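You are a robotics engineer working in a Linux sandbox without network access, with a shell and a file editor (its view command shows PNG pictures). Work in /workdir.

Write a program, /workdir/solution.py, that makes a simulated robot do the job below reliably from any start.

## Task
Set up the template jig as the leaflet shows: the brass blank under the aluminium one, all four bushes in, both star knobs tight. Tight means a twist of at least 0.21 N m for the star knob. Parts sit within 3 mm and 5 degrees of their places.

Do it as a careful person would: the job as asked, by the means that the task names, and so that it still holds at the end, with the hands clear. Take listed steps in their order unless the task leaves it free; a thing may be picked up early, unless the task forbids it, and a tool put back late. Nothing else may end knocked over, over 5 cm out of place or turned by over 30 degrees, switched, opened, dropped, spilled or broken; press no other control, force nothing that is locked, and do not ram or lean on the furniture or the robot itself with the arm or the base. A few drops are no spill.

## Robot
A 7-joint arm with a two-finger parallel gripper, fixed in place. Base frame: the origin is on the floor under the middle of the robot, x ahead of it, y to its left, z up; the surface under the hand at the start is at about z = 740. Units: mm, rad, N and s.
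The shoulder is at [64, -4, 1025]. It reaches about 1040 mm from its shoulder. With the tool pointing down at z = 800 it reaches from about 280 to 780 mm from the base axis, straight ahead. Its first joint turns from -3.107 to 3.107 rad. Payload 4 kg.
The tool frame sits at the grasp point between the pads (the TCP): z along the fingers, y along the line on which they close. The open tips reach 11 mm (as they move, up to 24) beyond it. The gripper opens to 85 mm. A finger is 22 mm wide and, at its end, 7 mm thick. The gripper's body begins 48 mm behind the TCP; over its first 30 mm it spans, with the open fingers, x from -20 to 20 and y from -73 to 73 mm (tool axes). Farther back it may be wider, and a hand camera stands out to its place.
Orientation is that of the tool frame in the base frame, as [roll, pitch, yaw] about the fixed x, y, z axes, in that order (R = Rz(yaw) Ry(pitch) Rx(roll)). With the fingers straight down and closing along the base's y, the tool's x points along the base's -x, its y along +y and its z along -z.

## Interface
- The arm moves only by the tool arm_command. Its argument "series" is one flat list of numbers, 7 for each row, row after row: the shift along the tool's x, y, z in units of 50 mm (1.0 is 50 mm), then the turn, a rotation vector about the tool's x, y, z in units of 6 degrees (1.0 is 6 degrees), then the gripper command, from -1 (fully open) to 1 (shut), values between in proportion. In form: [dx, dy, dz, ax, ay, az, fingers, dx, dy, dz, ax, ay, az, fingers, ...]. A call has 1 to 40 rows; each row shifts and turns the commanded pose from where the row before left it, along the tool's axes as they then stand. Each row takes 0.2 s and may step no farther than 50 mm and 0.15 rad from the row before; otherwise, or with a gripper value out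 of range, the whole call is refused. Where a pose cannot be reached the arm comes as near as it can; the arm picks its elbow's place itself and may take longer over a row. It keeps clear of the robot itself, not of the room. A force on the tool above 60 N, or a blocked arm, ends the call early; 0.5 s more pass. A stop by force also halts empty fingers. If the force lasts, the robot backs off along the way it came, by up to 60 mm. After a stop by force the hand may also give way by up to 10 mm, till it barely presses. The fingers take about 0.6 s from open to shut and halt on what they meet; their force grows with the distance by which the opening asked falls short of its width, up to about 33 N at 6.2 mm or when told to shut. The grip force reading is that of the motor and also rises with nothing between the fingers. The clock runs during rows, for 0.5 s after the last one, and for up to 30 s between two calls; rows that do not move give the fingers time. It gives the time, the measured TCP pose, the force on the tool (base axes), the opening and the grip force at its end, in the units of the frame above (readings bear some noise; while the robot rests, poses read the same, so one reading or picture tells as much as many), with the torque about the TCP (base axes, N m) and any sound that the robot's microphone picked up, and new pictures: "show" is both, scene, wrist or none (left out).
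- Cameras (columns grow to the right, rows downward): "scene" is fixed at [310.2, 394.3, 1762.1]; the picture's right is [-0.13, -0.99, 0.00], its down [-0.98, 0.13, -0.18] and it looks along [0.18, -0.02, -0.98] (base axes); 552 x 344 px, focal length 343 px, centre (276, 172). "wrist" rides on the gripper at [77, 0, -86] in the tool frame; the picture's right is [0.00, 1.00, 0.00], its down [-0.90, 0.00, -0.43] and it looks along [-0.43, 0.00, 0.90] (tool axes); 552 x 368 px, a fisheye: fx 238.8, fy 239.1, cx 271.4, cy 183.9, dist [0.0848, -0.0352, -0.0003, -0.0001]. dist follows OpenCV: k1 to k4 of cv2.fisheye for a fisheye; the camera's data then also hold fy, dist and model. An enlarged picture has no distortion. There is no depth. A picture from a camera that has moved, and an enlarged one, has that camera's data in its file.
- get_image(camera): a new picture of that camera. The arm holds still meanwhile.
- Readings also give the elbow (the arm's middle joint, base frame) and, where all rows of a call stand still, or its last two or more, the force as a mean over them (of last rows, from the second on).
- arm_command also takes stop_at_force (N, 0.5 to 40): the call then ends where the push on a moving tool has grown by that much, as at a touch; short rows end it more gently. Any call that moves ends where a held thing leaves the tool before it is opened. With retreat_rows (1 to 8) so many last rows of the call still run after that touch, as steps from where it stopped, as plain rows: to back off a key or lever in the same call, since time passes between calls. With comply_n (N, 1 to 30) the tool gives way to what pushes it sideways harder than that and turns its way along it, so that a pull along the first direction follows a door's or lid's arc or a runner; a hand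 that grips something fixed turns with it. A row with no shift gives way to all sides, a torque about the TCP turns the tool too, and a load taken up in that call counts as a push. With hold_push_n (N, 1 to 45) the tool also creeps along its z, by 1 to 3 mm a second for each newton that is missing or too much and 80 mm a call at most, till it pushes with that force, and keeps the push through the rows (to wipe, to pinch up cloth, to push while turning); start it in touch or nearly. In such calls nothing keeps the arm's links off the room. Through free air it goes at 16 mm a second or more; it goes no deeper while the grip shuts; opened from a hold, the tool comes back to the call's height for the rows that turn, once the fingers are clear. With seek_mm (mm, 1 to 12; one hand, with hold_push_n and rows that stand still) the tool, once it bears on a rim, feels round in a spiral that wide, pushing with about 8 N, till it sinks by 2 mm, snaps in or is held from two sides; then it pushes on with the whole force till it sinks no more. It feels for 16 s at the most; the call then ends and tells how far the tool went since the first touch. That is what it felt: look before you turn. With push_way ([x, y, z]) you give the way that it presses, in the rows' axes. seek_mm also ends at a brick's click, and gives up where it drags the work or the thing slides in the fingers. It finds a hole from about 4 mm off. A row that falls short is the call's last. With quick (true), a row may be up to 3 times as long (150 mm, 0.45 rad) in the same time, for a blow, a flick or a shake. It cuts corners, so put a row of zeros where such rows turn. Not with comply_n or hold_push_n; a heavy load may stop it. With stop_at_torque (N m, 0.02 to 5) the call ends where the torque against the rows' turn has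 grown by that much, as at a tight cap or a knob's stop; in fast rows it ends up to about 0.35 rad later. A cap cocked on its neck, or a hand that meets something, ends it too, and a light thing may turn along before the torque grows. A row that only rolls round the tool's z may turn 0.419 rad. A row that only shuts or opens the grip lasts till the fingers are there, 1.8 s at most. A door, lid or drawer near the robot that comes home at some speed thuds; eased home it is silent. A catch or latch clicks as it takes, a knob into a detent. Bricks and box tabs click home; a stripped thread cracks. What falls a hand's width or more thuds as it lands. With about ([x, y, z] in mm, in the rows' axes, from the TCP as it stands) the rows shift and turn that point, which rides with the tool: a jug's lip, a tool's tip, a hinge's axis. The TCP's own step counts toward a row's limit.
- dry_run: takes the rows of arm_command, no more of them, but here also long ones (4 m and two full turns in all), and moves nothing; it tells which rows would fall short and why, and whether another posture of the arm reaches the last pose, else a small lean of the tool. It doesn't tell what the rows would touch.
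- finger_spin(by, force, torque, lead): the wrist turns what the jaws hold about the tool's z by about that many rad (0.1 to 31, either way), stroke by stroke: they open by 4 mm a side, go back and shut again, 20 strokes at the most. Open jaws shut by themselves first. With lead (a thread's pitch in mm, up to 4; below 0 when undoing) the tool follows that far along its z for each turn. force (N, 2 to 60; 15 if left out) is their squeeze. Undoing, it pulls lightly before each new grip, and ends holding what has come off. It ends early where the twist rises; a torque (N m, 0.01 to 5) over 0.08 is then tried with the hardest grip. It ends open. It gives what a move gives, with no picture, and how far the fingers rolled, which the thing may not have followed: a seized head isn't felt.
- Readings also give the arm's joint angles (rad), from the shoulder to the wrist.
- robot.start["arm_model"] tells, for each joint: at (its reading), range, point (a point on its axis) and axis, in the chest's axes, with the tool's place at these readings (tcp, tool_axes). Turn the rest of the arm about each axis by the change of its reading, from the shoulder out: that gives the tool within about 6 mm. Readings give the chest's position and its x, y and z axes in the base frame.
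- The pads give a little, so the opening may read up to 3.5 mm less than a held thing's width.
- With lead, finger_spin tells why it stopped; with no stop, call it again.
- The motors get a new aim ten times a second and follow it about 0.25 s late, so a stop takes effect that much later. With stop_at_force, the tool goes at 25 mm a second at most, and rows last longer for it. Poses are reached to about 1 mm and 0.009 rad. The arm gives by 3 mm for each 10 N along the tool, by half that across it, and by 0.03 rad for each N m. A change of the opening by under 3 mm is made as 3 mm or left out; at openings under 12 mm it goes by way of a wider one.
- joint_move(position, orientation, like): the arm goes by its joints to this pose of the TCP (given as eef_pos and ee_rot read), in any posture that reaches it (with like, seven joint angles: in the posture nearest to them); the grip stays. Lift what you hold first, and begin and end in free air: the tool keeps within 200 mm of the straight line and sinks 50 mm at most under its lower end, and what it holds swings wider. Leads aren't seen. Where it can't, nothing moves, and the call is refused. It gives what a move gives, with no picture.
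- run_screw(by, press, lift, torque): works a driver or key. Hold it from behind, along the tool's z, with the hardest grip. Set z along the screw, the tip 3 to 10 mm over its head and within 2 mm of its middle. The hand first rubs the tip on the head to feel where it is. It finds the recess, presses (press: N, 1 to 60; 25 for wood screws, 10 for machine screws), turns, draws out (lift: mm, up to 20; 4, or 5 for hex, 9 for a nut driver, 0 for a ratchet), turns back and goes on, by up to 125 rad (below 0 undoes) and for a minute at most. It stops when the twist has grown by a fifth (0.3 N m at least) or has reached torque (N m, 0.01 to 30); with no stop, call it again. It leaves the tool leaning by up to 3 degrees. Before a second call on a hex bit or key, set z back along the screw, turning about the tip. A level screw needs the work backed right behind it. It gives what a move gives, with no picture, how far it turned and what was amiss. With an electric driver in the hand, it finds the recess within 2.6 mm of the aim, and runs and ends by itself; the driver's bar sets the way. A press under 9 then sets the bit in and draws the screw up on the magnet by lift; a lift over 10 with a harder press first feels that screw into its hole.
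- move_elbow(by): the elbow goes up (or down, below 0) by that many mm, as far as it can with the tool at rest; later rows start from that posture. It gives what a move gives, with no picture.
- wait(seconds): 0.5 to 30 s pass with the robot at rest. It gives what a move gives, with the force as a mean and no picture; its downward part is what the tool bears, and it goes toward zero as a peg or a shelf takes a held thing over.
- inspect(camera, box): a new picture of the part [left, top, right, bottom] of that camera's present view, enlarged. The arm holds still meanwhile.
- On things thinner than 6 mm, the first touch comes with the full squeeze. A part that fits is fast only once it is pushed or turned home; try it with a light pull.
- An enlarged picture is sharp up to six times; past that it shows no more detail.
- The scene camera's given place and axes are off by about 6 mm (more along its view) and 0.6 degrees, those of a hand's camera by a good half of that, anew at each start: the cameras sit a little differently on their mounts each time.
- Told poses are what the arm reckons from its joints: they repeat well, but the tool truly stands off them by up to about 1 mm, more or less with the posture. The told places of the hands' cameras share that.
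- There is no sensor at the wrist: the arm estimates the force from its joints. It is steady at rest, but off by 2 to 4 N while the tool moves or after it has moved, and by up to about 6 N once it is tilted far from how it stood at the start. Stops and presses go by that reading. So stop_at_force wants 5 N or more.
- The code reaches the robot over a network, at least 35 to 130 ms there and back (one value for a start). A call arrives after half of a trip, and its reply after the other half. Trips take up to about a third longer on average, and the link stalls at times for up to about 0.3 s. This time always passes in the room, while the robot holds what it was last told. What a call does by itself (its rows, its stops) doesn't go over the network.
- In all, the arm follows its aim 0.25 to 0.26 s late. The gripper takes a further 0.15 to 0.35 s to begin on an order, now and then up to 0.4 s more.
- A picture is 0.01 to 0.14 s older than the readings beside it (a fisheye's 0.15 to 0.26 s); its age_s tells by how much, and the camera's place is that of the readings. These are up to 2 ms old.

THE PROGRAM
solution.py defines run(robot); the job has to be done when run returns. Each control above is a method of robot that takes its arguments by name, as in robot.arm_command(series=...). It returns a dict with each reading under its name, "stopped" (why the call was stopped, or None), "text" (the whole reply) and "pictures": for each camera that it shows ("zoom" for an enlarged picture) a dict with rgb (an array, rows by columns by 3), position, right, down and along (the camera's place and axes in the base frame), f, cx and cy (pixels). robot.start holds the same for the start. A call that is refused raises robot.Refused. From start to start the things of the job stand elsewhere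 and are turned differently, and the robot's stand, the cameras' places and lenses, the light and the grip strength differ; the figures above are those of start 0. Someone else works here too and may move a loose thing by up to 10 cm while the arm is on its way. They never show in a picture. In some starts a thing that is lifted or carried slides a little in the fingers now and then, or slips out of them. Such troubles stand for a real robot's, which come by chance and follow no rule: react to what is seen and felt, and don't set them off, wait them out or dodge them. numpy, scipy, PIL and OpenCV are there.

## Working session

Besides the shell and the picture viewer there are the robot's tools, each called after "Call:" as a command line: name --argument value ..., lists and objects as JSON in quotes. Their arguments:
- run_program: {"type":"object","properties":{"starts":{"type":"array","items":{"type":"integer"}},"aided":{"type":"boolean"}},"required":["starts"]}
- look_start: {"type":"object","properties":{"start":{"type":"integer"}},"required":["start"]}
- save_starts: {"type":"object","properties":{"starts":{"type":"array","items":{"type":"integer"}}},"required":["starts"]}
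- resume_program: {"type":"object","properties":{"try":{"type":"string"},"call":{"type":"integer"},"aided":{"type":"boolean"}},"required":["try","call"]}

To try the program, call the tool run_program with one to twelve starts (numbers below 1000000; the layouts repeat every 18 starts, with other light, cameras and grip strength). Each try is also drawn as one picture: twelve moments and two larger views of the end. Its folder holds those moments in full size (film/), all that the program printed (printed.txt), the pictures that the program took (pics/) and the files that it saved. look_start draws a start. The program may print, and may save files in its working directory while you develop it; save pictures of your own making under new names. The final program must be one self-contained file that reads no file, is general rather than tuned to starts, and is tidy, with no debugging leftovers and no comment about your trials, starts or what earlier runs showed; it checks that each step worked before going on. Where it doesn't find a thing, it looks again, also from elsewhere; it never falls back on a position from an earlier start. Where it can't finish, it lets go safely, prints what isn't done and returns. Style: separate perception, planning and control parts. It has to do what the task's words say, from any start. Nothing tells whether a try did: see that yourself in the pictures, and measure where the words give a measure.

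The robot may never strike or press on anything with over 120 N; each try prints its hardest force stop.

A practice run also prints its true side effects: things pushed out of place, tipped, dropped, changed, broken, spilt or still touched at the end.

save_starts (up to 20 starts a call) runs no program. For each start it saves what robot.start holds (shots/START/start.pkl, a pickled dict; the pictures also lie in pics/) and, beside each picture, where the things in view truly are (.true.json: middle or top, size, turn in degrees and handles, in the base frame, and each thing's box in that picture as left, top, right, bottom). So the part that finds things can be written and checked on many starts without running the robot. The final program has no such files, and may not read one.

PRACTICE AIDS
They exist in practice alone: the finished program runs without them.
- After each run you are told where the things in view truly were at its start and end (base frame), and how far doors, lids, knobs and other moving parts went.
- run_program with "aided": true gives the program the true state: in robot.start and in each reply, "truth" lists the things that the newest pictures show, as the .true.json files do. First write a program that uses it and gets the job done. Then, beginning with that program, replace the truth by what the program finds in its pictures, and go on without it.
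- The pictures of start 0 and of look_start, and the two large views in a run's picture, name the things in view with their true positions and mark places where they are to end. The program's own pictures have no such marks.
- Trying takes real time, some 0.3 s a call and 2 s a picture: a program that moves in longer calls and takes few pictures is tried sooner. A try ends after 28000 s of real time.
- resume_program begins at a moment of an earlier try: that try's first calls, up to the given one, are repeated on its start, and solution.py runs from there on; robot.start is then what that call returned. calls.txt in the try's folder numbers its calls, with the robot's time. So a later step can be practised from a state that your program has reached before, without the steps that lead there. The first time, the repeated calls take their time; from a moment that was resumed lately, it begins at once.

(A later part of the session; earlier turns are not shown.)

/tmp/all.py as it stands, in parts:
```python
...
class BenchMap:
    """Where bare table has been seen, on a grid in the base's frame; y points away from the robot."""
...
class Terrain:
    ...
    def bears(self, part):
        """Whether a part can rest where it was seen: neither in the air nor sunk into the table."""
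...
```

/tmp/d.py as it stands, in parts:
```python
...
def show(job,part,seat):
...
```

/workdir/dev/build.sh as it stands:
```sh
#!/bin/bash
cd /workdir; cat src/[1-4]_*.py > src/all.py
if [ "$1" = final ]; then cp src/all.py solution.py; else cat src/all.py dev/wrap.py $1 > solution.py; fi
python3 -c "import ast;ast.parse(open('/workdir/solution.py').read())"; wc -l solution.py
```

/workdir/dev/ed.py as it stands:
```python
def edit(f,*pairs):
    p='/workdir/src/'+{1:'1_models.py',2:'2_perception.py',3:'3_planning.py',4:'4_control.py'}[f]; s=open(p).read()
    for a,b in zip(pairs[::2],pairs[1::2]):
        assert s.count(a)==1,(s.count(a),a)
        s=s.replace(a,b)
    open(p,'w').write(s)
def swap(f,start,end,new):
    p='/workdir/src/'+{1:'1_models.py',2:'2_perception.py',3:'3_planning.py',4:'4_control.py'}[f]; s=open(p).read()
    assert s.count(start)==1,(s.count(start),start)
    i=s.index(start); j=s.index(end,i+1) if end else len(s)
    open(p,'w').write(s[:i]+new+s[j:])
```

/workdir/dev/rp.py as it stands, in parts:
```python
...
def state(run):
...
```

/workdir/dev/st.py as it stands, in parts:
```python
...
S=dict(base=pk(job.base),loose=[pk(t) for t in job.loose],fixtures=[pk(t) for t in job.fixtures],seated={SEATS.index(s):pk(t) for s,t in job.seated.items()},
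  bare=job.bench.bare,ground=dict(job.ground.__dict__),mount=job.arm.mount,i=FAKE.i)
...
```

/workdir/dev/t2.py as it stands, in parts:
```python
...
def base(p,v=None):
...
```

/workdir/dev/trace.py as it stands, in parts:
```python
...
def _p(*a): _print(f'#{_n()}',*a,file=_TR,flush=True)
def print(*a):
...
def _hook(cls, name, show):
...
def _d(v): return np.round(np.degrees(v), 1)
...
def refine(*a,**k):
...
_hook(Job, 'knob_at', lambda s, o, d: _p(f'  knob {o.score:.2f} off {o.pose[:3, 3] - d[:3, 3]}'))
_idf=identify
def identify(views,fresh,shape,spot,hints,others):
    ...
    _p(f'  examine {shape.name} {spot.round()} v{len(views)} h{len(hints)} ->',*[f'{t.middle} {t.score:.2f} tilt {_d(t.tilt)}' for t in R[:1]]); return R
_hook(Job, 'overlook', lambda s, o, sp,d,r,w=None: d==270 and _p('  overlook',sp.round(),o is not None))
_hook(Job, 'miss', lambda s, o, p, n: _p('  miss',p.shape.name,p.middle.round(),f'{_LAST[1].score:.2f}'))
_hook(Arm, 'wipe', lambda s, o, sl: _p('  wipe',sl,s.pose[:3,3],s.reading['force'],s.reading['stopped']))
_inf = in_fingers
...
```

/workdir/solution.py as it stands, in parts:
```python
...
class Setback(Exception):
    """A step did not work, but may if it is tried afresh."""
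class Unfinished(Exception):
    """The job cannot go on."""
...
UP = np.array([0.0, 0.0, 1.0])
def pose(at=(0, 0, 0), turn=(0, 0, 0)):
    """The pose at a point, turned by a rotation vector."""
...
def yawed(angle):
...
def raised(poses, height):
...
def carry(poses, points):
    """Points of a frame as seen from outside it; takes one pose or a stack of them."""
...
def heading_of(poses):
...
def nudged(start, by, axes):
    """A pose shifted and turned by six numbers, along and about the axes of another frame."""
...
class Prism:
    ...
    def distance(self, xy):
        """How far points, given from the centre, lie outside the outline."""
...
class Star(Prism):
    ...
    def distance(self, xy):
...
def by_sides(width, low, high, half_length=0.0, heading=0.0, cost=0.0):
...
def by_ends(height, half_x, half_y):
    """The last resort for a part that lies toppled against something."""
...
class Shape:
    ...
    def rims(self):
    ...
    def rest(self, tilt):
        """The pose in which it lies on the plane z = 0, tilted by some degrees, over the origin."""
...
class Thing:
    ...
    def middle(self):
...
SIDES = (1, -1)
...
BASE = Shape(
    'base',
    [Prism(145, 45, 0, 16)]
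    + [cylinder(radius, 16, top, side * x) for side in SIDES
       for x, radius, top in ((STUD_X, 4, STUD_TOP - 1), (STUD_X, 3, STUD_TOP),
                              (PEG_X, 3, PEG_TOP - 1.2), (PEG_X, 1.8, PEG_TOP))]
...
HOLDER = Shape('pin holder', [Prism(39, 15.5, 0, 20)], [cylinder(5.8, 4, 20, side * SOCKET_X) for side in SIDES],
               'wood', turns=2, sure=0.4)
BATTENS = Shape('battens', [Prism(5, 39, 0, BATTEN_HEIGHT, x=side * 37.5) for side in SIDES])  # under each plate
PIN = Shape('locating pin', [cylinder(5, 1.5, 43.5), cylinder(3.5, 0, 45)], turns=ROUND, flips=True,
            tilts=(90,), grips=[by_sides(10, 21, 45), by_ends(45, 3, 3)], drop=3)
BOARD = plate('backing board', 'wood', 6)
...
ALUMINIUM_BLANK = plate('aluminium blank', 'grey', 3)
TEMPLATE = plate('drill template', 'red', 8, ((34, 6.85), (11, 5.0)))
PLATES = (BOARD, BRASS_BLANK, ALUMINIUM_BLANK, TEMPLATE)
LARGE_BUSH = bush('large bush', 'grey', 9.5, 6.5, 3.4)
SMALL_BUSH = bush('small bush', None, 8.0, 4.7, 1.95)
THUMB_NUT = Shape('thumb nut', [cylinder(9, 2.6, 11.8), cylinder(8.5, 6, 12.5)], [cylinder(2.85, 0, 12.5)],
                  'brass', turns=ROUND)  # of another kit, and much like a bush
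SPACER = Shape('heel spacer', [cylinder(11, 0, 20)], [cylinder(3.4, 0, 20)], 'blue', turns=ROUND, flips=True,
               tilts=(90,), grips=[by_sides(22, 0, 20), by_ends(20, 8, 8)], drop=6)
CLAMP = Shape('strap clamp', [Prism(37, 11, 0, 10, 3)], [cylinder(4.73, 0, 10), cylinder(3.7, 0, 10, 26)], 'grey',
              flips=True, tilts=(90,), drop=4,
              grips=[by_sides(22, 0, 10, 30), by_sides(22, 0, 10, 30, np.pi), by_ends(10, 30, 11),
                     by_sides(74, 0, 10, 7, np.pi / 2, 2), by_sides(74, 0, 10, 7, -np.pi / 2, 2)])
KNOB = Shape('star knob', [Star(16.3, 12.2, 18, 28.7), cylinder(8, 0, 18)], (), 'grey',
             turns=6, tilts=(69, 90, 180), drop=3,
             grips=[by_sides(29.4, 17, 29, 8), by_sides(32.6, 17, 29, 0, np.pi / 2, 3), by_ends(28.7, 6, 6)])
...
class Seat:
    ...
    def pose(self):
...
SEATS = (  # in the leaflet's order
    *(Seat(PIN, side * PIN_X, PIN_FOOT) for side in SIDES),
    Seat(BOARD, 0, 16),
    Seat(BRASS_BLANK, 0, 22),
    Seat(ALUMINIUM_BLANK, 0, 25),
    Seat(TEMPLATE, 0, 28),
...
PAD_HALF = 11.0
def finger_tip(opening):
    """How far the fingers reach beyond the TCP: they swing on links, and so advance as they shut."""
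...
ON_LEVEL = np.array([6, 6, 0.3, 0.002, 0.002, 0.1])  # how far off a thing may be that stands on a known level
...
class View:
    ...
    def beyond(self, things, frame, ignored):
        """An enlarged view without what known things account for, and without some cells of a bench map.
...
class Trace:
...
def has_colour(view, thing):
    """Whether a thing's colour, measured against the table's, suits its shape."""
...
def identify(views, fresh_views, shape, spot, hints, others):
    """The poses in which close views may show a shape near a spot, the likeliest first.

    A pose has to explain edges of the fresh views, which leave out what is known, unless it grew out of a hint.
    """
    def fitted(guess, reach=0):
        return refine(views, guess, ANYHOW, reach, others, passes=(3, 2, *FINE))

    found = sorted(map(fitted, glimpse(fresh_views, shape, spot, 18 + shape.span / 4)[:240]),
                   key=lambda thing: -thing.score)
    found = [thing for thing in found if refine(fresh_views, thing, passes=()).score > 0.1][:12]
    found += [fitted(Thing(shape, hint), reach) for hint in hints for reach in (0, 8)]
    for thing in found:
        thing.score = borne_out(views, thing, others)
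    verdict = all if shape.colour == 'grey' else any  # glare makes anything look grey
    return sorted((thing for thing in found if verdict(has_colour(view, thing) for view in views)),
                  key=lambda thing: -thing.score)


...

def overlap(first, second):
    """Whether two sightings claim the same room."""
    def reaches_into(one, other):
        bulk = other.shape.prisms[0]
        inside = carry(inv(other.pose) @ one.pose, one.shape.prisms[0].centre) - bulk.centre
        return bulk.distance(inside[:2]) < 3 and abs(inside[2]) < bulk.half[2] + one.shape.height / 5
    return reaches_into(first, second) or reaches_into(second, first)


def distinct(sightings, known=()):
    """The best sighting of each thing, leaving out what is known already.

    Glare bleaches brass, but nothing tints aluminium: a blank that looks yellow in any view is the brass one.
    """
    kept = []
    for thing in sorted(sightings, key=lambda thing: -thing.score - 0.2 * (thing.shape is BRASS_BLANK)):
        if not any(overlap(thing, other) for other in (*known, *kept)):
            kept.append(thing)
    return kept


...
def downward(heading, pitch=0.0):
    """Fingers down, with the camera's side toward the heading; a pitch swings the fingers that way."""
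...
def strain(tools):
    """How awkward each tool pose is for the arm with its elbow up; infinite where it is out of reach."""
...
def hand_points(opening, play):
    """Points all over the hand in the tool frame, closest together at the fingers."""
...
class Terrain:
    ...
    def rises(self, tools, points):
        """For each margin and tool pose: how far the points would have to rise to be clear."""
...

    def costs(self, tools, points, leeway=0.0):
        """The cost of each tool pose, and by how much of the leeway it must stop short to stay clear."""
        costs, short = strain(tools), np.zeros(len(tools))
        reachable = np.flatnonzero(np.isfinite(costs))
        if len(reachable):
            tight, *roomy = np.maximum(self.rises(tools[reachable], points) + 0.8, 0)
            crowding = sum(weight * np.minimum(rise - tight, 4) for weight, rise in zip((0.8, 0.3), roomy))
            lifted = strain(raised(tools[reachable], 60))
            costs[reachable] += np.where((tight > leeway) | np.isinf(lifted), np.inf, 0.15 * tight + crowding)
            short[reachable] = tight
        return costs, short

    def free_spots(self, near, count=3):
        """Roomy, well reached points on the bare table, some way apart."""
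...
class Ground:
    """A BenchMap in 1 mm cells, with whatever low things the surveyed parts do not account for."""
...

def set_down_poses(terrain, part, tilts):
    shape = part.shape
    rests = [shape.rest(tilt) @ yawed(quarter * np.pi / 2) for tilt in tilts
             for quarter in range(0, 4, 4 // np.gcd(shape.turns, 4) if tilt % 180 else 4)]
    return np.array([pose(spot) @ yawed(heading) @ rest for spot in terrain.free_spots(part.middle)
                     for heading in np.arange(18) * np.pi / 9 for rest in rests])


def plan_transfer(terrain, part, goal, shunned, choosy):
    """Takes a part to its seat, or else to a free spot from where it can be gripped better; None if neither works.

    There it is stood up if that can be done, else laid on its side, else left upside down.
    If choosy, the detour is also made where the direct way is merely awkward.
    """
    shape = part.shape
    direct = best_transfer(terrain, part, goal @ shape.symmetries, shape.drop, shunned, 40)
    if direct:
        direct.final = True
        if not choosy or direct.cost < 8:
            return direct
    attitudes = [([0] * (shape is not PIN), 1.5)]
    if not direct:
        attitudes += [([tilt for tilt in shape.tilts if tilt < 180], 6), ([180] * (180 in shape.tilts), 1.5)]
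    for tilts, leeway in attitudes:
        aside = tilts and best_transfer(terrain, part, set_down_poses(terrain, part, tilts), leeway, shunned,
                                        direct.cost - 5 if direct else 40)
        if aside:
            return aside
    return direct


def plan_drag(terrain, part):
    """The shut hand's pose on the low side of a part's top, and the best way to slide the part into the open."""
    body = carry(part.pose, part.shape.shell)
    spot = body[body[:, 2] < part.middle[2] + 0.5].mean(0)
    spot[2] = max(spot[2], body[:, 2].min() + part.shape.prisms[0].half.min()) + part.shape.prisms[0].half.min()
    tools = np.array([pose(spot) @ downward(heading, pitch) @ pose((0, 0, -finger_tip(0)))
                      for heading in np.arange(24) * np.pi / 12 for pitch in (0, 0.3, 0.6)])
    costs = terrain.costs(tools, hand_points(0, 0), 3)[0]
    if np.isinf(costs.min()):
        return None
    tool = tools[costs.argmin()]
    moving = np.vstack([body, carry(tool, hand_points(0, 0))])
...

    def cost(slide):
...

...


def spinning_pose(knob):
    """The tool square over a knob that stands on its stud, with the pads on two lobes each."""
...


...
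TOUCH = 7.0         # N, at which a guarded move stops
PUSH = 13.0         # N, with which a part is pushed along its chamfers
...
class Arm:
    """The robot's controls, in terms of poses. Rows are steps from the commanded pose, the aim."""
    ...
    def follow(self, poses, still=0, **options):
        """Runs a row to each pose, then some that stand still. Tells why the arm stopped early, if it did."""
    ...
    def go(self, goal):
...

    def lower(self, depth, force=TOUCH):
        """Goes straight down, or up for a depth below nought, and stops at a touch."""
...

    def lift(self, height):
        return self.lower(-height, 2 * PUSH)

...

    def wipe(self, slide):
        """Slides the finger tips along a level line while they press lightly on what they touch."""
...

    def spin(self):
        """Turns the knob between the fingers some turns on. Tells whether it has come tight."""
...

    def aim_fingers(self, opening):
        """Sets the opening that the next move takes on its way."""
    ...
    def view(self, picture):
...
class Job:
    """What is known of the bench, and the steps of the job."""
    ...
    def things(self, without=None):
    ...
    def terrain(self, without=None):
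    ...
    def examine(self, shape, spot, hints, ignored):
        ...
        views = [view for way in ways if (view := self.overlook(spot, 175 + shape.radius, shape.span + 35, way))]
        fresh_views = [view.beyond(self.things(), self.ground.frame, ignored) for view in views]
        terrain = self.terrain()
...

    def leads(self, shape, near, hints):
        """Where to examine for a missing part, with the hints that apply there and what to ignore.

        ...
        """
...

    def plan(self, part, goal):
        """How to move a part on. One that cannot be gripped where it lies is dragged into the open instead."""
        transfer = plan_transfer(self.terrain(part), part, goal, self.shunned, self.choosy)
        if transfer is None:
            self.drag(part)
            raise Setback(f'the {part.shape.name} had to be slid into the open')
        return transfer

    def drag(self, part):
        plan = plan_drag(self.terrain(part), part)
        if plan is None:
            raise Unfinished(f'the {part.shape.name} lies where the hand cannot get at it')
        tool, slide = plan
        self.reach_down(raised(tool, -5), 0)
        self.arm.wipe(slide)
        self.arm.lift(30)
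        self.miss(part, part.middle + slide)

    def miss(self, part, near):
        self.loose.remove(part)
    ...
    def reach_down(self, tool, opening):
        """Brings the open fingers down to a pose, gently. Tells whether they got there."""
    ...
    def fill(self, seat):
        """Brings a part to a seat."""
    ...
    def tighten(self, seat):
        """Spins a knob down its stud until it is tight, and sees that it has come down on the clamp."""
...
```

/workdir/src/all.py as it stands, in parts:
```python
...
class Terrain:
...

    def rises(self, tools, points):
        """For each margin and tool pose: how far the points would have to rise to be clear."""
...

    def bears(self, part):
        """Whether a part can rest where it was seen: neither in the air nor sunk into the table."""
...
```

```bash
cd /workdir; cat > /tmp/e.py <<'E'
exec(open('/workdir/dev/ed.py').read())
edit(1,"grips=[by_sides(10, 21, 45), by_ends(45, 3, 3)], drop=3)","grips=[by_sides(10, 21, 45), by_ends(45, 3, 3)], drop=3, sure=0.45)")
swap(3,"def plan_drag(","def spinning_pose(",'''def plan_push(terrain, part):
    """The shut hand's pose behind a part, and the level stroke that best pushes the part into the open; or None."""
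    body, hand = carry(part.pose, part.shape.shell), hand_points(0, 0)
    outward = (body - part.middle) * [1, 1, 0]
    footprint = np.vstack([outward / 2, outward, outward * (1 + 6 / part.shape.prisms[0].half[1])])
    footprint += np.r_[part.middle[:2], terrain.ground.frame[2, 3]]
    options = [(np.inf, None)]
    for heading, length in product(np.arange(32) * np.pi / 16, (30, 55, 80)):
        frame = pose(part.middle * [1, 1, 0], UP * heading)
        along, across, height = carry(inv(frame), body).T
        rear = along[np.abs(across) < PAD_HALF].min()
        top = height[(np.abs(across) < PAD_HALF) & (along < rear + 4)].max()
        stages = np.array([pose(frame[:3, 0] * length * share) for share in np.linspace(0, 1, 9)])
        cost = (3 * np.maximum(terrain.rises(stages[1:], body)[1], 0).mean() + length / 40
                + terrain.rises(stages[-1:], footprint)[1:].mean())
        for quarter in range(4):
            tool = frame @ pose((rear - PAD_HALF - 5, 0, top + finger_tip(0))) @ downward(quarter * np.pi / 2)
            depth = -terrain.rises(stages @ tool, hand)[1].max() - 0.5
            if depth > 1.5:
                options.append((cost + strain(stages @ tool).max(), (raised(tool, -depth), stages[-1, :3, 3])))
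    return min(options, key=lambda option: option[0])[1]


''')
swap(3,"def set_down_poses(","def plan_transfer(",'''def set_down_poses(terrain, part, tilts):
    """Poses on free spots. A part is laid on its side only so that the hand can come at it aslant, from its top."""
    shape = part.shape
    frames = np.array([pose(spot) @ yawed(heading) for spot in terrain.free_spots(part.middle)
                       for heading in np.arange(18) * np.pi / 9])
    if tilts[0] % 180:
        aslant = [raised(frames @ downward(side * np.pi / 2, side * 0.8), 45) for side in SIDES]
        frames = frames[np.min([terrain.costs(tools, hand_points(20, 0))[0] for tools in aslant], 0).argsort()[:12]]
    rests = [shape.rest(tilt) @ yawed(quarter * np.pi / 2) for tilt in tilts
             for quarter in range(0, 4, 4 // np.gcd(shape.turns, 4) if tilt % 180 else 4)]
    return np.array([frame @ rest for frame in frames for rest in rests])


''')
edit(3,"    def costs(self, tools, points, leeway=0.0):",'''    def settled(self, part):
        """The pose nearest to a part's in which it would rest on level ground."""
        axis = part.pose[:3, 2]
        tilt = np.arccos(np.clip(axis[2], -1, 1))
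        rests = np.radians([0, *part.shape.tilts, *[180] * part.shape.flips])
        hinge = np.cross(UP, axis) / max(np.sin(tilt), 1e-9)
        level = nudged(part.pose, np.r_[0, 0, 0, hinge * (rests[np.abs(rests - tilt).argmin()] - tilt)],
                       pose(part.middle))
        return Thing(part.shape, raised(level, self.rises(level[None], part.shape.rims[0])[0, 0]))

    def costs(self, tools, points, leeway=0.0):''')
edit(2,"""    found += [fitted(Thing(shape, hint), reach) for hint in hints for reach in (0, 8)]
    for thing in found:
        thing.score = borne_out(views, thing, others)
    verdict = all if shape.colour == 'grey' else any  # glare makes anything look grey
    return sorted((thing for thing in found if verdict(has_colour(view, thing) for view in views)),
                  key=lambda thing: -thing.score)
""","""    hinted = [fitted(Thing(shape, hint), reach) for hint in hints for reach in (0, 8)]
    found += [thing for thing in hinted if not any(reaches_into(thing, other) for other in others)]
    verdict = all if shape.colour == 'grey' else any  # glare makes anything look grey
    return [thing for thing in found if verdict(has_colour(view, thing) for view in views)]
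""","near a spot, the likeliest first.\n\n    A pose","near a spot.\n\n    A pose")
swap(2,"def overlap(","def distinct(",'''def reaches_into(one, other, roughly=False):
    """Whether the middle of one thing's bulk lies within another's."""
    bulk = other.shape.prisms[0]
    inside = carry(inv(other.pose) @ one.pose, one.shape.prisms[0].centre) - bulk.centre
    return bulk.distance(inside[:2]) < 3 * roughly and abs(inside[2]) < bulk.half[2] + roughly * one.shape.height / 5


''')
edit(2,"if not any(overlap(thing, other) for other in (*known, *kept)):","if not any(reaches_into(thing, other, True) or reaches_into(other, thing, True) for other in (*known, *kept)):")
swap(4,"        fresh_views = [view.beyond","    def leads(",'''        things, terrain = self.things(), self.terrain()
        fresh_views = [view.beyond(things, self.ground.frame, ignored) for view in views]
        found = list(filter(terrain.bears, identify(views, fresh_views, shape, spot, hints, things) if views else []))
        resting = [refine(views, terrain.settled(part), ON_LEVEL, 2, things) for part in found]
        for part in found + resting:
            part.score = borne_out(views, part, things)
        part = max(found + resting, key=lambda part: part.score + 0.05 * (part in resting), default=None)
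        if part is None or not part.seen:
            return False
        neighbours = [other for other in self.loose if norm(other.middle - spot) < shape.span + 25]
        self.loose.append(part)
        for other in neighbours:  # the part may have knocked them aside as it fell
            if other.shape not in PLATES and borne_out(views, other, self.things(other)) < 0.3:
                self.miss(other, other.middle)
        return True

''')
swap(4,"    def plan(self","    def miss(",'''    def plan(self, part, goal):
        """How to move a part on. One that cannot be gripped where it lies is pushed into the open instead."""
        transfer = plan_transfer(self.terrain(part), part, goal, self.shunned, self.choosy)
        if transfer is None:
            self.push(part)
            raise Setback(f'the {part.shape.name} had to be pushed into the open')
        return transfer

    def push(self, part):
        plan = plan_push(self.terrain(part), part)
        if plan is None:
            raise Unfinished(f'the {part.shape.name} lies where the hand cannot get at it')
        tool, stroke = plan
        if self.reach_down(tool, 0):
            self.arm.slide(stroke, PUSH)
        self.arm.lift(30)
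        self.miss(part, part.middle + (self.arm.pose - tool)[:3, 3] * [1, 1, 0])

''')
swap(4,"    def wipe(","    def spin(","")
swap(4,"    def lower(","    def lift(",'''    def slide(self, shift, force):
        """Goes slowly along a straight line, and stops at a touch."""
        start, count = self.aim, max(1, int(np.ceil(norm(shift) / 4)))
        return self.follow([pose(shift * (i + 1) / count) @ start for i in range(count)], 1, stop_at_force=force)

    def lower(self, depth, force=TOUCH):
        return self.slide(-depth * UP, force)

''')
edit(4,"return self.lower(-height, 2 * PUSH)","return self.slide(height * UP, 2 * PUSH)")
s=open('/workdir/dev/trace.py').read()
s=s.replace("_hook(Arm, 'wipe', lambda s, o, sl: _p('  wipe',sl,s.pose[:3,3],s.reading['force'],s.reading['stopped']))","_hook(Arm, 'slide', lambda s, o, sl, f: norm(sl[:2])>1 and _p('  wipe',sl,s.pose[:3,3],s.reading['force'],(o or '')[:20]))\n_hook(Arm, 'lift', lambda s, o, h: o and _p('  lower lift',o[:40],s.reading['force']))")
a=s.index("_idf=identify"); b=s.index("_hook(Job, 'overlook'")
s=s[:a]+'''_bo=borne_out; _BO=[]
def borne_out(v,t,o): _BO.append(_bo(v,t,o)); return _BO[-1]
def _ex(s,o,shape,spot,hints,ign):
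    t=s.loose[-1]; _p(f'  examine {shape.name} {spot.round()} h{len(hints)} ->',f'{t.middle} {t.score:.2f} tilt {_d(t.tilt)}' if o else f'none {max(_BO,default=0):.2f}'); _BO.clear()
_hook(Job,'examine',_ex)
'''+s[b:]
open('/workdir/dev/trace.py','w').write(s)
E
python3 /tmp/e.py
cat > dev/mkres.py <<'E'
# builds a solution.py that goes on from a saved state (dev/state/RUN.pkl).  usage: RUN 'python run on job first' [extra files]
import sys,pickle,zlib,base64,subprocess
run=sys.argv[1]; S=pickle.load(open(f'/workdir/dev/state/{run}.pkl','rb')); S['lens']=pickle.load(open(f'/workdir/runs/{run}/log.pkl','rb'))[0][2]['pictures']['wrist']
S['lens']['rgb']=S['lens']['rgb']*0+int(S['lens']['rgb'].mean())
subprocess.run(['/workdir/dev/build.sh',' '.join(['dev/trace.py']+sys.argv[3:])])
open('/workdir/solution.py','a').write(f'''
import zlib,base64
_S=_pk.loads(zlib.decompress(base64.b64decode({base64.b64encode(zlib.compress(pickle.dumps(S),9))!r})))
_SH={{s.name:s for s in (PIN,HOLDER,LARGE_BUSH,SMALL_BUSH,SPACER,CLAMP,KNOB,*PLATES,BASE,BATTENS,THUMB_NUT)}}
def _ainit(s,robot):
    s.robot,s.reading=robot,robot.start; s.aim=s.pose; s.aim_fingers(s.opening); s.lens=_S['lens']; s.mount=_S['mount']
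Arm.__init__=_ainit
def _asm(job):
    un=lambda t:Thing(_SH[t[0]],t[1],t[2])
    job.base=un(_S['base']); job.loose=[un(t) for t in _S['loose']]; job.fixtures=[un(t) for t in _S['fixtures']]; job.seated={{SEATS[i]:un(t) for i,t in _S['seated'].items()}}
    job.ground=Ground.__new__(Ground); job.ground.__dict__.update(_S['ground']); last=16
    {sys.argv[2]}
    for seat in SEATS[:last]:
        if seat not in job.seated:
            job.fill(seat)
            if seat.shape is KNOB: job.tighten(seat)
Job.assemble=_asm
''')
E
python3 dev/st.py 024_start8 125 | tail -1; python3 dev/st.py 024_start13 177 | tail -1;  python3 dev/st.py 024_start15 77 | tail -1
cat > /tmp/t.py <<'E'
exec(open('/tmp/d.py').read())
for r,shape in (('024_start8',ALUMINIUM_BLANK),('024_start13',TEMPLATE)):
    job=state(r); b=[t for t in job.loose if t.shape is shape][0]
    t0=time.time(); p=plan_push(job.terrain(b),b); print(b.middle,b.pose[:3,2],'push',p and (p[0][:3,3],np.degrees(heading_of(p[0])),p[1]),time.time()-t0)
    if shape is ALUMINIUM_BLANK:
        b.pose=pose((217,-524,job.base.pose[2,3])); p=plan_push(job.terrain(b),b); print(b.middle,'push',p and (p[0][:3,3],np.degrees(heading_of(p[0])),p[1]))
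job=state('024_start15'); p=[t for t in job.loose if t.shape is PIN and t.tilt>1][0]; seat=next(s for s in SEATS if s not in job.seated)
t=show(job,p,seat); p.pose=t.goal; print(p.middle,p.pose[:3,2]); show(job,p,seat)
E
python3 /tmp/t.py
```

```text
log ended 126
log ended 178
log ended 78
[ 217.39 -504.98  753.49] [ 0.   -0.42  0.91] push (array([ 152.1 , -461.35,  782.74]), np.float64(-33.75), array([ 45.73, -30.56,   0.  ])) 0.12892627716064453
[ 217.   -524.    742.22] push (array([ 308.  , -524.  ,  765.94]), np.float64(-90.00000000000001), array([-30.,   0.,   0.]))
[553.92 153.65 757.66] [ 0.52 -0.02  0.86] push (array([517.92,  66.73, 781.53]), np.float64(-22.500000000000014), array([30.61, 73.91,  0.  ])) 0.13262653350830078
locating pin cost 2.3 w 10 play 6.0 lean 6/6 final False short 0.1 -> tilt 90 1.4
[ 508.   -268.11  745.29] [-0.87 -0.5   0.  ]
locating pin cost 10.5 w 10 play 6.0 lean 30/60 final True short 0.0 -> tilt 0 1.6
```

```bash
cd /workdir; cat > /tmp/e.py <<'E'
exec(open('/workdir/dev/ed.py').read())
swap(3,"    def rises(","    def bears(",'''    def depths(self, poses, points):
        """For each margin, pose and point of it: how deeply the point lies under the top of what stands there."""
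        local = carry(self.inward @ poses, points)
        cells = np.clip(np.rint(local[..., :2]).astype(int) + BenchMap.HALF, 0, 2 * BenchMap.HALF)
        return np.array([layer[cells[..., 1], cells[..., 0]] - local[..., 2] for layer in self.layers])

    def rises(self, poses, points):
        """For each margin and pose: how far the points would have to rise to be clear."""
        return self.depths(poses, points).max(-1)

''')
swap(3,"def plan_push(","def spinning_pose(",'''def plan_push(terrain, part):
    """The shut hand's pose behind a part, and the level stroke that best pushes the part into the open; or None."""
    body, hand = carry(part.pose, part.shape.shell), hand_points(0, 0)
    outward = (body - part.middle) * [1, 1, 0]
    footprint = np.vstack([outward / 2, outward, outward * (1 + 6 / part.shape.prisms[0].half[1])])
    footprint += np.r_[part.middle[:2], terrain.ground.frame[2, 3]]
    options = [(np.inf, None)]
    for heading, veer, length in product(np.arange(32) * np.pi / 16, (0, -0.4, 0.4), (30, 55, 80)):
        frame = pose(part.middle * [1, 1, 0], UP * heading)
        along, across, height = carry(inv(frame), body).T
        rear = along[np.abs(across) < PAD_HALF].min()
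        top = height[(np.abs(across) < PAD_HALF) & (along < rear + 4)].max()
        stroke = carry(yawed(heading + veer), [length, 0, 0])
        stages = np.array([pose(share * stroke) for share in np.linspace(0, 1, 9)])
        cost = (3 * np.maximum(terrain.rises(stages[1:], body)[1], 0).mean() + length / 80 + 2 * abs(veer)
                + 40 * np.mean(terrain.depths(stages[-1:], footprint) > 1))
        for quarter in range(4):
            tool = frame @ pose((rear - PAD_HALF - 5, 0, top + finger_tip(0))) @ downward(quarter * np.pi / 2)
            depth = -terrain.rises(stages @ tool, hand)[1].max() - 0.5
            if depth > 1.5:
                options.append((cost + strain(stages @ tool).max(), (raised(tool, -depth), stroke)))
    return min(options, key=lambda option: option[0])[1]


''')
E
python3 /tmp/e.py; python3 /tmp/t.py | head -3; python3 dev/mkres.py 024_start8 "last=5"
```

```text
[ 217.39 -504.98  753.49] [ 0.   -0.42  0.91] push (array([ 152.1 , -461.35,  782.74]), np.float64(-33.75), array([ 45.73, -30.56,   0.  ])) 0.3253672122955322
[ 217.   -524.    742.22] push (array([ 308.  , -524.  ,  765.94]), np.float64(-90.00000000000001), array([-27.63, -11.68,   0.  ]))
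[553.92 153.65 757.66] [ 0.52 -0.02  0.86] push (array([517.92,  66.73, 781.53]), np.float64(-22.500000000000014), array([30.61, 73.91,  0.  ])) 0.35535502433776855
1797 solution.py
```

Call:
resume_program --try "024_start8" --call 125 --aided true

```text
start 8: the program ran to its end; ended at 700 s after 120 calls; force stops 0; side effects: none; picture: runs/026_start8/film.png
truly, at the start (base frame, mm): locating pin middle [572.0, -491.0, 766.0], turned 180.0 degrees; locating pin middle [528.0, -491.0, 766.0], turned 180.0 degrees; brown backing board middle [240.0, -608.0, 755.0], turned -180.0 degrees; brass blank middle [55.0, -436.0, 753.0], turned -180.0 degrees; long aluminium blank middle [55.0, -608.0, 753.0], turned -180.0 degrees; red drill template middle [55.0, -522.0, 756.0], turned -180.0 degrees; large drill bush middle [565.0, -432.0, 749.0], turned -34.0 degrees; small drill bush middle [643.0, -486.0, 749.0], turned 149.0 degrees; small drill bush middle [299.0, -374.0, 749.0], turned 154.0 degrees; large drill bush middle [227.0, -370.0, 749.0], turned -103.0 degrees; blue heel spacer middle [544.0, -360.0, 750.0], turned 37.0 degrees; strap clamp middle [514.0, -588.0, 745.0], turned -126.0 degrees; blue heel spacer middle [413.0, -306.0, 750.0], turned -44.0 degrees; strap clamp middle [653.0, -554.0, 745.0], turned 168.0 degrees; star knob middle [603.0, -654.0, 754.0], turned -144.0 degrees; star knob middle [317.0, -285.0, 754.0], turned 147.0 degrees
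truly, at the end (base frame, mm): locating pin middle [363.0, -451.0, 766.0], turned 179.0 degrees; locating pin middle [257.0, -451.0, 766.0], turned -179.0 degrees; brown backing board middle [309.0, -451.0, 759.0], turned 180.0 degrees; brass blank middle [310.0, -451.0, 763.0], turned 180.0 degrees; long aluminium blank middle [221.0, -524.0, 741.0], turned 180.0 degrees; red drill template middle [55.0, -522.0, 756.0], turned -180.0 degrees; large drill bush middle [565.0, -432.0, 749.0], turned -34.0 degrees; small drill bush middle [643.0, -486.0, 749.0], turned 149.0 degrees; small drill bush middle [299.0, -374.0, 749.0], turned 154.0 degrees; large drill bush middle [227.0, -370.0, 749.0], turned -103.0 degrees; blue heel spacer middle [544.0, -360.0, 750.0], turned 37.0 degrees; strap clamp middle [514.0, -588.0, 745.0], turned -126.0 degrees; blue heel spacer middle [413.0, -306.0, 750.0], turned -44.0 degrees; strap clamp middle [653.0, -554.0, 745.0], turned 168.0 degrees; star knob middle [603.0, -654.0, 754.0], turned -144.0 degrees; star knob middle [317.0, -285.0, 754.0], turned 147.0 degrees
Trying again: the aluminium blank had to be pushed into the open.
Trying again: the aluminium blank had to be pushed into the open.
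Trying again: the aluminium blank had to be pushed into the open.
Trying again: the aluminium blank had to be pushed into the open.
Trying again: the aluminium blank had to be pushed into the open.
Trying again: the aluminium blank had to be pushed into the open.
Trying again: the aluminium blank had to be pushed into the open.
Trying again: the aluminium blank had to be pushed into the open.
Trying again: the aluminium blank had to be pushed into the open.
Trying again: the aluminium blank had to be pushed into the open.
Stopping: the aluminium blank would not go into its place.
Not done: aluminium blank not in place; drill template not in place; small bush not in place; small bush not in place; large bush not in place; large bush not in place; heel spacer not in place; heel spacer not in place; strap clamp not in place; strap clamp not in place; star knob not in place; star knob not in place; star knob not tight; star knob not tight
calls 121 real 558 cpu 187
```

```bash
cd /workdir; grep -E "wipe|lower|examine|truth" runs/026_start8/trace.txt | cut -c1-150 | head -24
```

```text
#3   wipe [ 45.73 -30.56   0.  ] [ 197.2 -492.5  783.1] [0.0, 0.6, 0.5] 
#13   examine aluminium blank [ 225. -526.  751.] h0 -> [ 221.79 -523.44  742.63] 0.90 tilt 0.3
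#13   searched; truth [([222.0, -524.0, 741.0], 0, -180.0)]
#16   wipe [-27.63 -11.68   0.  ] [ 286.3 -535.3  767.3] [1.4, 1.1, 4.9] 
#25   examine aluminium blank [ 222. -526.  751.] h0 -> [ 222.1  -523.63  742.43] 0.88 tilt 0.0
#25   searched; truth [([222.0, -524.0, 741.0], 0, -180.0)]
#28   wipe [-27.63 -11.68   0.  ] [ 286.5 -536.1  767.5] [1.5, 2.2, 3.3] 
#37   examine aluminium blank [ 222. -525.  751.] h0 -> [ 221.83 -523.6   742.73] 0.90 tilt 0.8
#37   searched; truth [([222.0, -524.0, 741.0], 0, -180.0)]
#41   wipe [-27.63 -11.68   0.  ] [ 285.1 -536.8  767.2] [1.7, -1.8, 2.6] 
#51   examine aluminium blank [ 221. -526.  751.] h0 -> [ 221.72 -523.58  742.56] 0.91 tilt 0.5
#51   searched; truth [([222.0, -524.0, 741.0], 0, -180.0)]
#54   wipe [-27.63 -11.68   0.  ] [ 285.  -536.8  767.3] [2.9, 1.3, 2.0] 
#63   examine aluminium blank [ 222. -526.  751.] h0 -> [ 221.96 -523.38  742.48] 0.89 tilt 0.6
#63   searched; truth [([221.0, -524.0, 741.0], 0, -180.0)]
#67   wipe [-27.63 -11.68   0.  ] [ 285.7 -536.1  767.4] [2.5, 1.2, 3.8] 
#76   examine aluminium blank [ 221. -526.  751.] h0 -> [ 221.74 -523.66  742.08] 0.89 tilt 0.7
#76   searched; truth [([221.0, -524.0, 741.0], 0, -180.0)]
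#79   wipe [-27.63 -11.68   0.  ] [ 285.2 -536.2  767.3] [3.5, 1.7, 3.1] 
#88   examine aluminium blank [ 221. -525.  751.] h0 -> [ 221.41 -523.62  742.54] 0.91 tilt 0.4
#88   searched; truth [([221.0, -524.0, 741.0], 0, -180.0)]
#92   wipe [-27.63 -11.68   0.  ] [ 284.6 -535.4  767.3] [0.8, 0.8, 2.9] 
#101   examine aluminium blank [ 221. -525.  751.] h0 -> [ 221.58 -523.42  742.66] 0.89 tilt 0.3
#101   searched; truth [([221.0, -524.0, 741.0], 0, -180.0)]
```

```bash
cd /workdir; python3 dev/calls.py 026_start8 14 17 | cut -c1-220; sed -n 1,3p runs/026_start8/calls.txt; sed -n 138,143p runs/026_start8/calls.txt | cut -c1-150; cat > dev/exp8.py <<'E'
def run(robot):
    arm=Arm.__new__(Arm); arm.robot,arm.reading,arm.fingers=robot,robot.start,1.0; arm.aim=arm.pose
    def where():
        T=robot.get_image(camera='wrist')['truth']
        t=[t for t in T if t['name']=='long aluminium blank'][0]; print('  alu',t['centre'],t['tilt'],t['yaw']); return np.array(t['centre']),np.radians(t['yaw']+180)
    def push(c,yaw,head,slide):
        xy=c[:2]+91*np.array([np.cos(yaw),np.sin(yaw)])
        arm.go(pose((*xy,800))@downward(head)); arm.lower(38); print(arm.pose[:3,3],arm.reading['force'])
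        arm.slide(np.array(slide),PUSH)
        print(arm.pose[:3,3],arm.reading['force'],arm.reading['stopped']); arm.lift(50); return where()
    arm.lift(20); c,y=where()
    c,y=push(c,y,-np.pi/2,(-27.6,-11.7,0))
    c,y=push(c,y,0,(-27.6,-11.7,0))
E
cat src/[1-4]_*.py > solution.py; echo "np.set_printoptions(precision=1,suppress=True)" >> solution.py; cat dev/exp8.py >> solution.py
```

```text
14 arm_c 12  313.8 [314.0, -523.0, 800.4] [-3.136, -0.002, -1.573] F [-1.7, 0.1, 1.2] op 0.0 q  
15 arm_c 10 {'stop_at_force': 7.0} 316.4 [314.0, -523.6, 766.2] [-3.136, -0.002, -1.573] F [-1.0, 0.7, 3.1] op 0.0 q  
16 arm_c 9 {'stop_at_force': 13.0} 318.8 [286.3, -535.3, 767.3] [-3.136, 0.0, -1.574] F [1.4, 1.1, 4.9] op 0.0 q  
17 arm_c 9 {'stop_at_force': 26.0} 321.2 [285.6, -534.9, 797.0] [-3.136, -0.002, -1.573] F [-1.5, 0.3, 0.3] op 0.0 q  
1 0.1 s get_image
2 5.0 s arm_command
3 11.9 s joint_move
138 291.0 s inspect
139 313.8 s arm_command
140 316.4 s arm_command
141 318.8 s arm_command
142 321.2 s arm_command
143 323.9 s arm_command
```

Call:
resume_program --try "026_start8" --call 139 --aided true

```text
start 8: the program ran to its end; ended at 338 s after 12 calls; force stops 0; side effects: none; picture: runs/027_start8/film.png
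truly, at the start (base frame, mm): locating pin middle [572.0, -491.0, 766.0], turned 180.0 degrees; locating pin middle [528.0, -491.0, 766.0], turned 180.0 degrees; brown backing board middle [240.0, -608.0, 755.0], turned -180.0 degrees; brass blank middle [55.0, -436.0, 753.0], turned -180.0 degrees; long aluminium blank middle [55.0, -608.0, 753.0], turned -180.0 degrees; red drill template middle [55.0, -522.0, 756.0], turned -180.0 degrees; large drill bush middle [565.0, -432.0, 749.0], turned -34.0 degrees; small drill bush middle [643.0, -486.0, 749.0], turned 149.0 degrees; small drill bush middle [299.0, -374.0, 749.0], turned 154.0 degrees; large drill bush middle [227.0, -370.0, 749.0], turned -103.0 degrees; blue heel spacer middle [544.0, -360.0, 750.0], turned 37.0 degrees; strap clamp middle [514.0, -588.0, 745.0], turned -126.0 degrees; blue heel spacer middle [413.0, -306.0, 750.0], turned -44.0 degrees; strap clamp middle [653.0, -554.0, 745.0], turned 168.0 degrees; star knob middle [603.0, -654.0, 754.0], turned -144.0 degrees; star knob middle [317.0, -285.0, 754.0], turned 147.0 degrees
truly, at the end (base frame, mm): locating pin middle [363.0, -451.0, 766.0], turned 179.0 degrees; locating pin middle [257.0, -451.0, 766.0], turned -179.0 degrees; brown backing board middle [309.0, -451.0, 759.0], turned 180.0 degrees; brass blank middle [310.0, -451.0, 763.0], turned 180.0 degrees; long aluminium blank middle [183.0, -526.0, 741.0], turned 176.0 degrees; red drill template middle [55.0, -522.0, 756.0], turned -180.0 degrees; large drill bush middle [565.0, -432.0, 749.0], turned -34.0 degrees; small drill bush middle [643.0, -486.0, 749.0], turned 149.0 degrees; small drill bush middle [299.0, -374.0, 749.0], turned 154.0 degrees; large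 drill bush middle [227.0, -370.0, 749.0], turned -103.0 degrees; blue heel spacer middle [544.0, -360.0, 750.0], turned 37.0 degrees; strap clamp middle [514.0, -588.0, 745.0], turned -126.0 degrees; blue heel spacer middle [413.0, -306.0, 750.0], turned -44.0 degrees; strap clamp middle [653.0, -554.0, 745.0], turned 168.0 degrees; star knob middle [603.0, -654.0, 754.0], turned -144.0 degrees; star knob middle [317.0, -285.0, 754.0], turned 147.0 degrees
  alu [222.0, -524.0, 741.0] 0 -180.0
[ 312.2 -524.3  764.3] [-0.9, 0.2, 2.5]
[ 285.7 -536.6  767. ] [1.4, 1.4, 4.9] None
  alu [206.0, -526.0, 741.0] 0 179.0
[ 297.1 -528.4  764.5] [0.6, 0.9, 3.4]
[ 268.6 -540.6  764.6] [0.3, 0.7, 1.5] None
  alu [183.0, -526.0, 741.0] 0 176.0
```

```bash
cd /workdir; cat > /tmp/e.py <<'E'
exec(open('/workdir/dev/ed.py').read())
edit(3,"""        for quarter in range(4):
            tool = frame @ pose((rear - PAD_HALF - 5, 0, top + finger_tip(0))) @ downward(quarter * np.pi / 2)
            depth = -terrain.rises(stages @ tool, hand)[1].max() - 0.5
            if depth > 1.5:
""","""        for facing in (0, np.pi):  # the fingers push with their flat sides; their backs slope
            tool = frame @ pose((rear - PAD_HALF - 5, 0, top + finger_tip(0))) @ downward(facing)
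            depth = -terrain.rises(stages @ tool, hand)[1].max()
            if depth > 2:
""")
edit(4,"""        if self.reach_down(tool, 0):
            self.arm.slide""","""        if self.reach_down(raised(tool, -1), 0):
            self.arm.slide""")
E
python3 /tmp/e.py;  python3 dev/mkres.py 024_start8 "last=5"
```

```text
1797 solution.py
```

Call:
resume_program --try "024_start8" --call 125 --aided true

```text
start 8: the program ran to its end; ended at 686 s after 119 calls; force stops 0; side effects: none; picture: runs/028_start8/film.png
truly, at the start (base frame, mm): locating pin middle [572.0, -491.0, 766.0], turned 180.0 degrees; locating pin middle [528.0, -491.0, 766.0], turned 180.0 degrees; brown backing board middle [240.0, -608.0, 755.0], turned -180.0 degrees; brass blank middle [55.0, -436.0, 753.0], turned -180.0 degrees; long aluminium blank middle [55.0, -608.0, 753.0], turned -180.0 degrees; red drill template middle [55.0, -522.0, 756.0], turned -180.0 degrees; large drill bush middle [565.0, -432.0, 749.0], turned -34.0 degrees; small drill bush middle [643.0, -486.0, 749.0], turned 149.0 degrees; small drill bush middle [299.0, -374.0, 749.0], turned 154.0 degrees; large drill bush middle [227.0, -370.0, 749.0], turned -103.0 degrees; blue heel spacer middle [544.0, -360.0, 750.0], turned 37.0 degrees; strap clamp middle [514.0, -588.0, 745.0], turned -126.0 degrees; blue heel spacer middle [413.0, -306.0, 750.0], turned -44.0 degrees; strap clamp middle [653.0, -554.0, 745.0], turned 168.0 degrees; star knob middle [603.0, -654.0, 754.0], turned -144.0 degrees; star knob middle [317.0, -285.0, 754.0], turned 147.0 degrees
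truly, at the end (base frame, mm): locating pin middle [363.0, -451.0, 766.0], turned 179.0 degrees; locating pin middle [257.0, -451.0, 766.0], turned -179.0 degrees; brown backing board middle [309.0, -451.0, 759.0], turned 180.0 degrees; brass blank middle [310.0, -451.0, 763.0], turned 180.0 degrees; long aluminium blank middle [203.0, -524.0, 741.0], turned 180.0 degrees; red drill template middle [55.0, -522.0, 756.0], turned -180.0 degrees; large drill bush middle [565.0, -432.0, 749.0], turned -34.0 degrees; small drill bush middle [643.0, -486.0, 749.0], turned 149.0 degrees; small drill bush middle [299.0, -374.0, 749.0], turned 154.0 degrees; large drill bush middle [227.0, -370.0, 749.0], turned -103.0 degrees; blue heel spacer middle [544.0, -360.0, 750.0], turned 37.0 degrees; strap clamp middle [514.0, -588.0, 745.0], turned -126.0 degrees; blue heel spacer middle [413.0, -306.0, 750.0], turned -44.0 degrees; strap clamp middle [653.0, -554.0, 745.0], turned 168.0 degrees; star knob middle [603.0, -654.0, 754.0], turned -144.0 degrees; star knob middle [317.0, -285.0, 754.0], turned 147.0 degrees
Trying again: the aluminium blank had to be pushed into the open.
Trying again: the aluminium blank had to be pushed into the open.
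Trying again: the aluminium blank had to be pushed into the open.
Trying again: the aluminium blank had to be pushed into the open.
Trying again: the aluminium blank had to be pushed into the open.
Trying again: the aluminium blank had to be pushed into the open.
Trying again: the aluminium blank had to be pushed into the open.
Trying again: the aluminium blank had to be pushed into the open.
Trying again: the aluminium blank had to be pushed into the open.
Trying again: the aluminium blank had to be pushed into the open.
Stopping: the aluminium blank would not go into its place.
Not done: aluminium blank not in place; drill template not in place; small bush not in place; small bush not in place; large bush not in place; large bush not in place; heel spacer not in place; heel spacer not in place; strap clamp not in place; strap clamp not in place; star knob not in place; star knob not in place; star knob not tight; star knob not tight
calls 120 real 404 cpu 169
```

```bash
cd /workdir; grep -vE "overlook" runs/028_start8/trace.txt | cut -c1-150 | head -34
```

```text
#3   wipe [ 45.73 -30.56   0.  ] [ 197.2 -492.3  781. ] [0.0, -0.3, 0.2] 
#4 hook miss NameError("name '_LAST' is not defined")
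#4 Trying again: the aluminium blank had to be pushed into the open.
#12   examine aluminium blank [ 227. -526.  751.] h0 -> [ 222.36 -524.19  742.32] 0.91 tilt 0.3
#12   searched; truth [([222.0, -525.0, 741.0], 0, 180.0)]
#15   wipe [-27.63 -11.68   0.  ] [ 284.1 -536.3  765.3] [-0.1, 0.1, 1.1] 
#16   miss aluminium blank [ 222. -524.  742.] 0.50
#16 Trying again: the aluminium blank had to be pushed into the open.
#25   examine aluminium blank [ 209. -525.  751.] h0 -> [ 198.45 -525.45  742.71] 0.90 tilt 0.4
#25   searched; truth [([198.0, -526.0, 741.0], 0, 178.0)]
#28   wipe [29.47  5.64  0.  ] [ 165.8 -562.2  764.4] [-5.8, -2.0, 3.0] 
#29   miss aluminium blank [ 198. -525.  743.] 0.07
#29 Trying again: the aluminium blank had to be pushed into the open.
#38   examine aluminium blank [ 208. -527.  751.] h0 -> [ 201.5  -523.87  742.4 ] 0.91 tilt 0.1
#38   searched; truth [([201.0, -525.0, 741.0], 0, 180.0)]
#41   wipe [29.47  5.64  0.  ] [ 162.9 -564.1  764.3] [-2.2, -1.7, -0.1] 
#42   miss aluminium blank [ 202. -524.  742.] 0.48
#42 Trying again: the aluminium blank had to be pushed into the open.
#50   examine aluminium blank [ 208. -527.  751.] h0 -> [ 201.67 -523.64  742.36] 0.89 tilt 0.3
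#50   searched; truth [([201.0, -525.0, 741.0], 0, 180.0)]
#53   wipe [29.47  5.64  0.  ] [ 165.9 -561.9  764.5] [-4.5, -3.0, 0.7] 
#54   miss aluminium blank [ 202. -524.  742.] 0.38
#54 Trying again: the aluminium blank had to be pushed into the open.
#63   examine aluminium blank [ 209. -527.  751.] h0 -> [ 202.23 -523.93  742.07] 0.89 tilt 0.6
#63   searched; truth [([202.0, -525.0, 741.0], 0, 180.0)]
#66   wipe [29.47  5.64  0.  ] [ 163.8 -564.6  764.7] [-1.3, -0.8, 0.8] 
#67   miss aluminium blank [ 202. -524.  742.] 0.47
#67 Trying again: the aluminium blank had to be pushed into the open.
#75   examine aluminium blank [ 208. -527.  751.] h0 -> [ 202.26 -523.72  742.82] 0.89 tilt 0.2
#75   searched; truth [([202.0, -525.0, 741.0], 0, 180.0)]
#78   wipe [29.47  5.64  0.  ] [ 167.2 -562.3  764.5] [-1.6, 0.0, 1.2] 
#79   miss aluminium blank [ 202. -524.  743.] 0.48
#79 Trying again: the aluminium blank had to be pushed into the open.
#88   examine aluminium blank [ 209. -527.  751.] h0 -> [ 202.34 -523.4   742.66] 0.90 tilt 0.3
```

```bash
cd /workdir; cat > /tmp/e.py <<'E'
exec(open('/workdir/dev/ed.py').read())
edit(3,"""    return np.array([frame @ rest for frame in frames for rest in rests])
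""","""    poses = np.array([frame @ rest for frame in frames for rest in rests])
    crowding = terrain.rises(poses, shape.shell)[-1]
    return poses[crowding <= max(crowding.min(), 1)]
""")
E
python3 /tmp/e.py; grep -n "PICK" runs/024_start8/trace.txt | cut -c1-60; python3 dev/st.py 024_start8 93 | tail -1; python3 dev/calls.py 024_start8 90 95 | cut -c1-100
```

```text
3:#33 PICK locating pin at [ 528.16 -490.37  767.41] tilt 0.
7:#48 PICK locating pin at [ 571.83 -490.48  767.37] tilt 0.
13:#66 PICK locating pin at [ 475.89 -474.32  762.22] tilt 0
17:#80 PICK backing board at [ 240.99 -607.04  756.56] tilt 
21:#94 PICK brass blank at [  55.59 -435.48  754.65] tilt 0.
25:#108 PICK aluminium blank at [  55.83 -607.18  755.09] ti
log ended 94
90 arm_c 8 {'stop_at_force': 26.0} 183.3 [309.1, -449.7, 802.3] [3.142, 0.0, -0.002] F [0.2, 0.3, -0
91 arm_c 3  184.5 [309.3, -450.4, 836.9] [3.142, 0.0, -0.002] F [-0.5, 0.3, -0.5] op 82.1 q  
92 inspect 
93 arm_c 10  187.4 [54.9, -434.3, 853.8] [3.142, 0.0, -0.002] F [0.2, 0.0, 1.5] op 68.0 q  
94 inspect 
95 arm_c 4  189.1 [55.9, -435.9, 798.3] [3.14, 0.009, -0.001] F [-1.7, 0.2, 3.9] op 68.0 q  
```

```bash
cd /workdir; python3 dev/st.py 024_start8 92 | tail -1; python3 dev/mkres.py 024_start8 "last=6
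    for seat in SEATS[3:6]:
        p=job.choose(seat.shape); T=job.terrain(p); t=best_transfer(T,p,set_down_poses(T,p,[0]),3,[]); job._plan=job._sight=''; job.sight(p,t); t=best_transfer(T,p,set_down_poses(T,p,[0]),3,[]); job.pick(p,t); job.look_back(job.place(t.goal,t.short)); job.fill(seat)"
```

```text
log ended 93
1799 solution.py
```

Call:
resume_program --try "024_start8" --call 91 --aided true

```text
start 8: the program ran to its end; ended at 353 s after 88 calls; force stops 0; side effects: none; picture: runs/029_start8/film.png
truly, at the start (base frame, mm): locating pin middle [572.0, -491.0, 766.0], turned 180.0 degrees; locating pin middle [528.0, -491.0, 766.0], turned 180.0 degrees; brown backing board middle [240.0, -608.0, 755.0], turned -180.0 degrees; brass blank middle [55.0, -436.0, 753.0], turned -180.0 degrees; long aluminium blank middle [55.0, -608.0, 753.0], turned -180.0 degrees; red drill template middle [55.0, -522.0, 756.0], turned -180.0 degrees; large drill bush middle [565.0, -432.0, 749.0], turned -34.0 degrees; small drill bush middle [643.0, -486.0, 749.0], turned 149.0 degrees; small drill bush middle [299.0, -374.0, 749.0], turned 154.0 degrees; large drill bush middle [227.0, -370.0, 749.0], turned -103.0 degrees; blue heel spacer middle [544.0, -360.0, 750.0], turned 37.0 degrees; strap clamp middle [514.0, -588.0, 745.0], turned -126.0 degrees; blue heel spacer middle [413.0, -306.0, 750.0], turned -44.0 degrees; strap clamp middle [653.0, -554.0, 745.0], turned 168.0 degrees; star knob middle [603.0, -654.0, 754.0], turned -144.0 degrees; star knob middle [317.0, -285.0, 754.0], turned 147.0 degrees
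truly, at the end (base frame, mm): locating pin middle [363.0, -451.0, 766.0], turned 179.0 degrees; brown backing board middle [310.0, -451.0, 759.0], turned -180.0 degrees; brass blank middle [527.0, -230.0, 741.0], turned 180.0 degrees; long aluminium blank middle [55.0, -608.0, 753.0], turned -180.0 degrees; red drill template middle [55.0, -522.0, 756.0], turned -180.0 degrees; large drill bush middle [565.0, -432.0, 749.0], turned -34.0 degrees; small drill bush middle [643.0, -486.0, 749.0], turned 149.0 degrees; large drill bush middle [227.0, -370.0, 749.0], turned -103.0 degrees; blue heel spacer middle [544.0, -360.0, 750.0], turned 37.0 degrees; strap clamp middle [514.0, -588.0, 745.0], turned -126.0 degrees; blue heel spacer middle [413.0, -306.0, 750.0], turned -44.0 degrees; strap clamp middle [653.0, -554.0, 745.0], turned 168.0 degrees; star knob middle [603.0, -654.0, 754.0], turned -144.0 degrees; star knob middle [317.0, -285.0, 754.0], turned 147.0 degrees
Trying again: the fingers did not close on the brass blank.
Trying again: the fingers did not close on the brass blank.
Trying again: the fingers did not close on the brass blank.
Trying again: the fingers did not close on the brass blank.
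Trying again: the fingers did not close on the brass blank.
Trying again: the fingers did not close on the brass blank.
Trying again: the fingers did not close on the brass blank.
Trying again: the fingers did not close on the brass blank.
Trying again: the fingers did not close on the brass blank.
Trying again: the fingers did not close on the brass blank.
Stopping: the brass blank would not go into its place.
Not done: brass blank not in place; aluminium blank not in place; drill template not in place; small bush not in place; small bush not in place; large bush not in place; large bush not in place; heel spacer not in place; heel spacer not in place; strap clamp not in place; strap clamp not in place; star knob not in place; star knob not in place; star knob not tight; star knob not tight
calls 89 real 117 cpu 12
```

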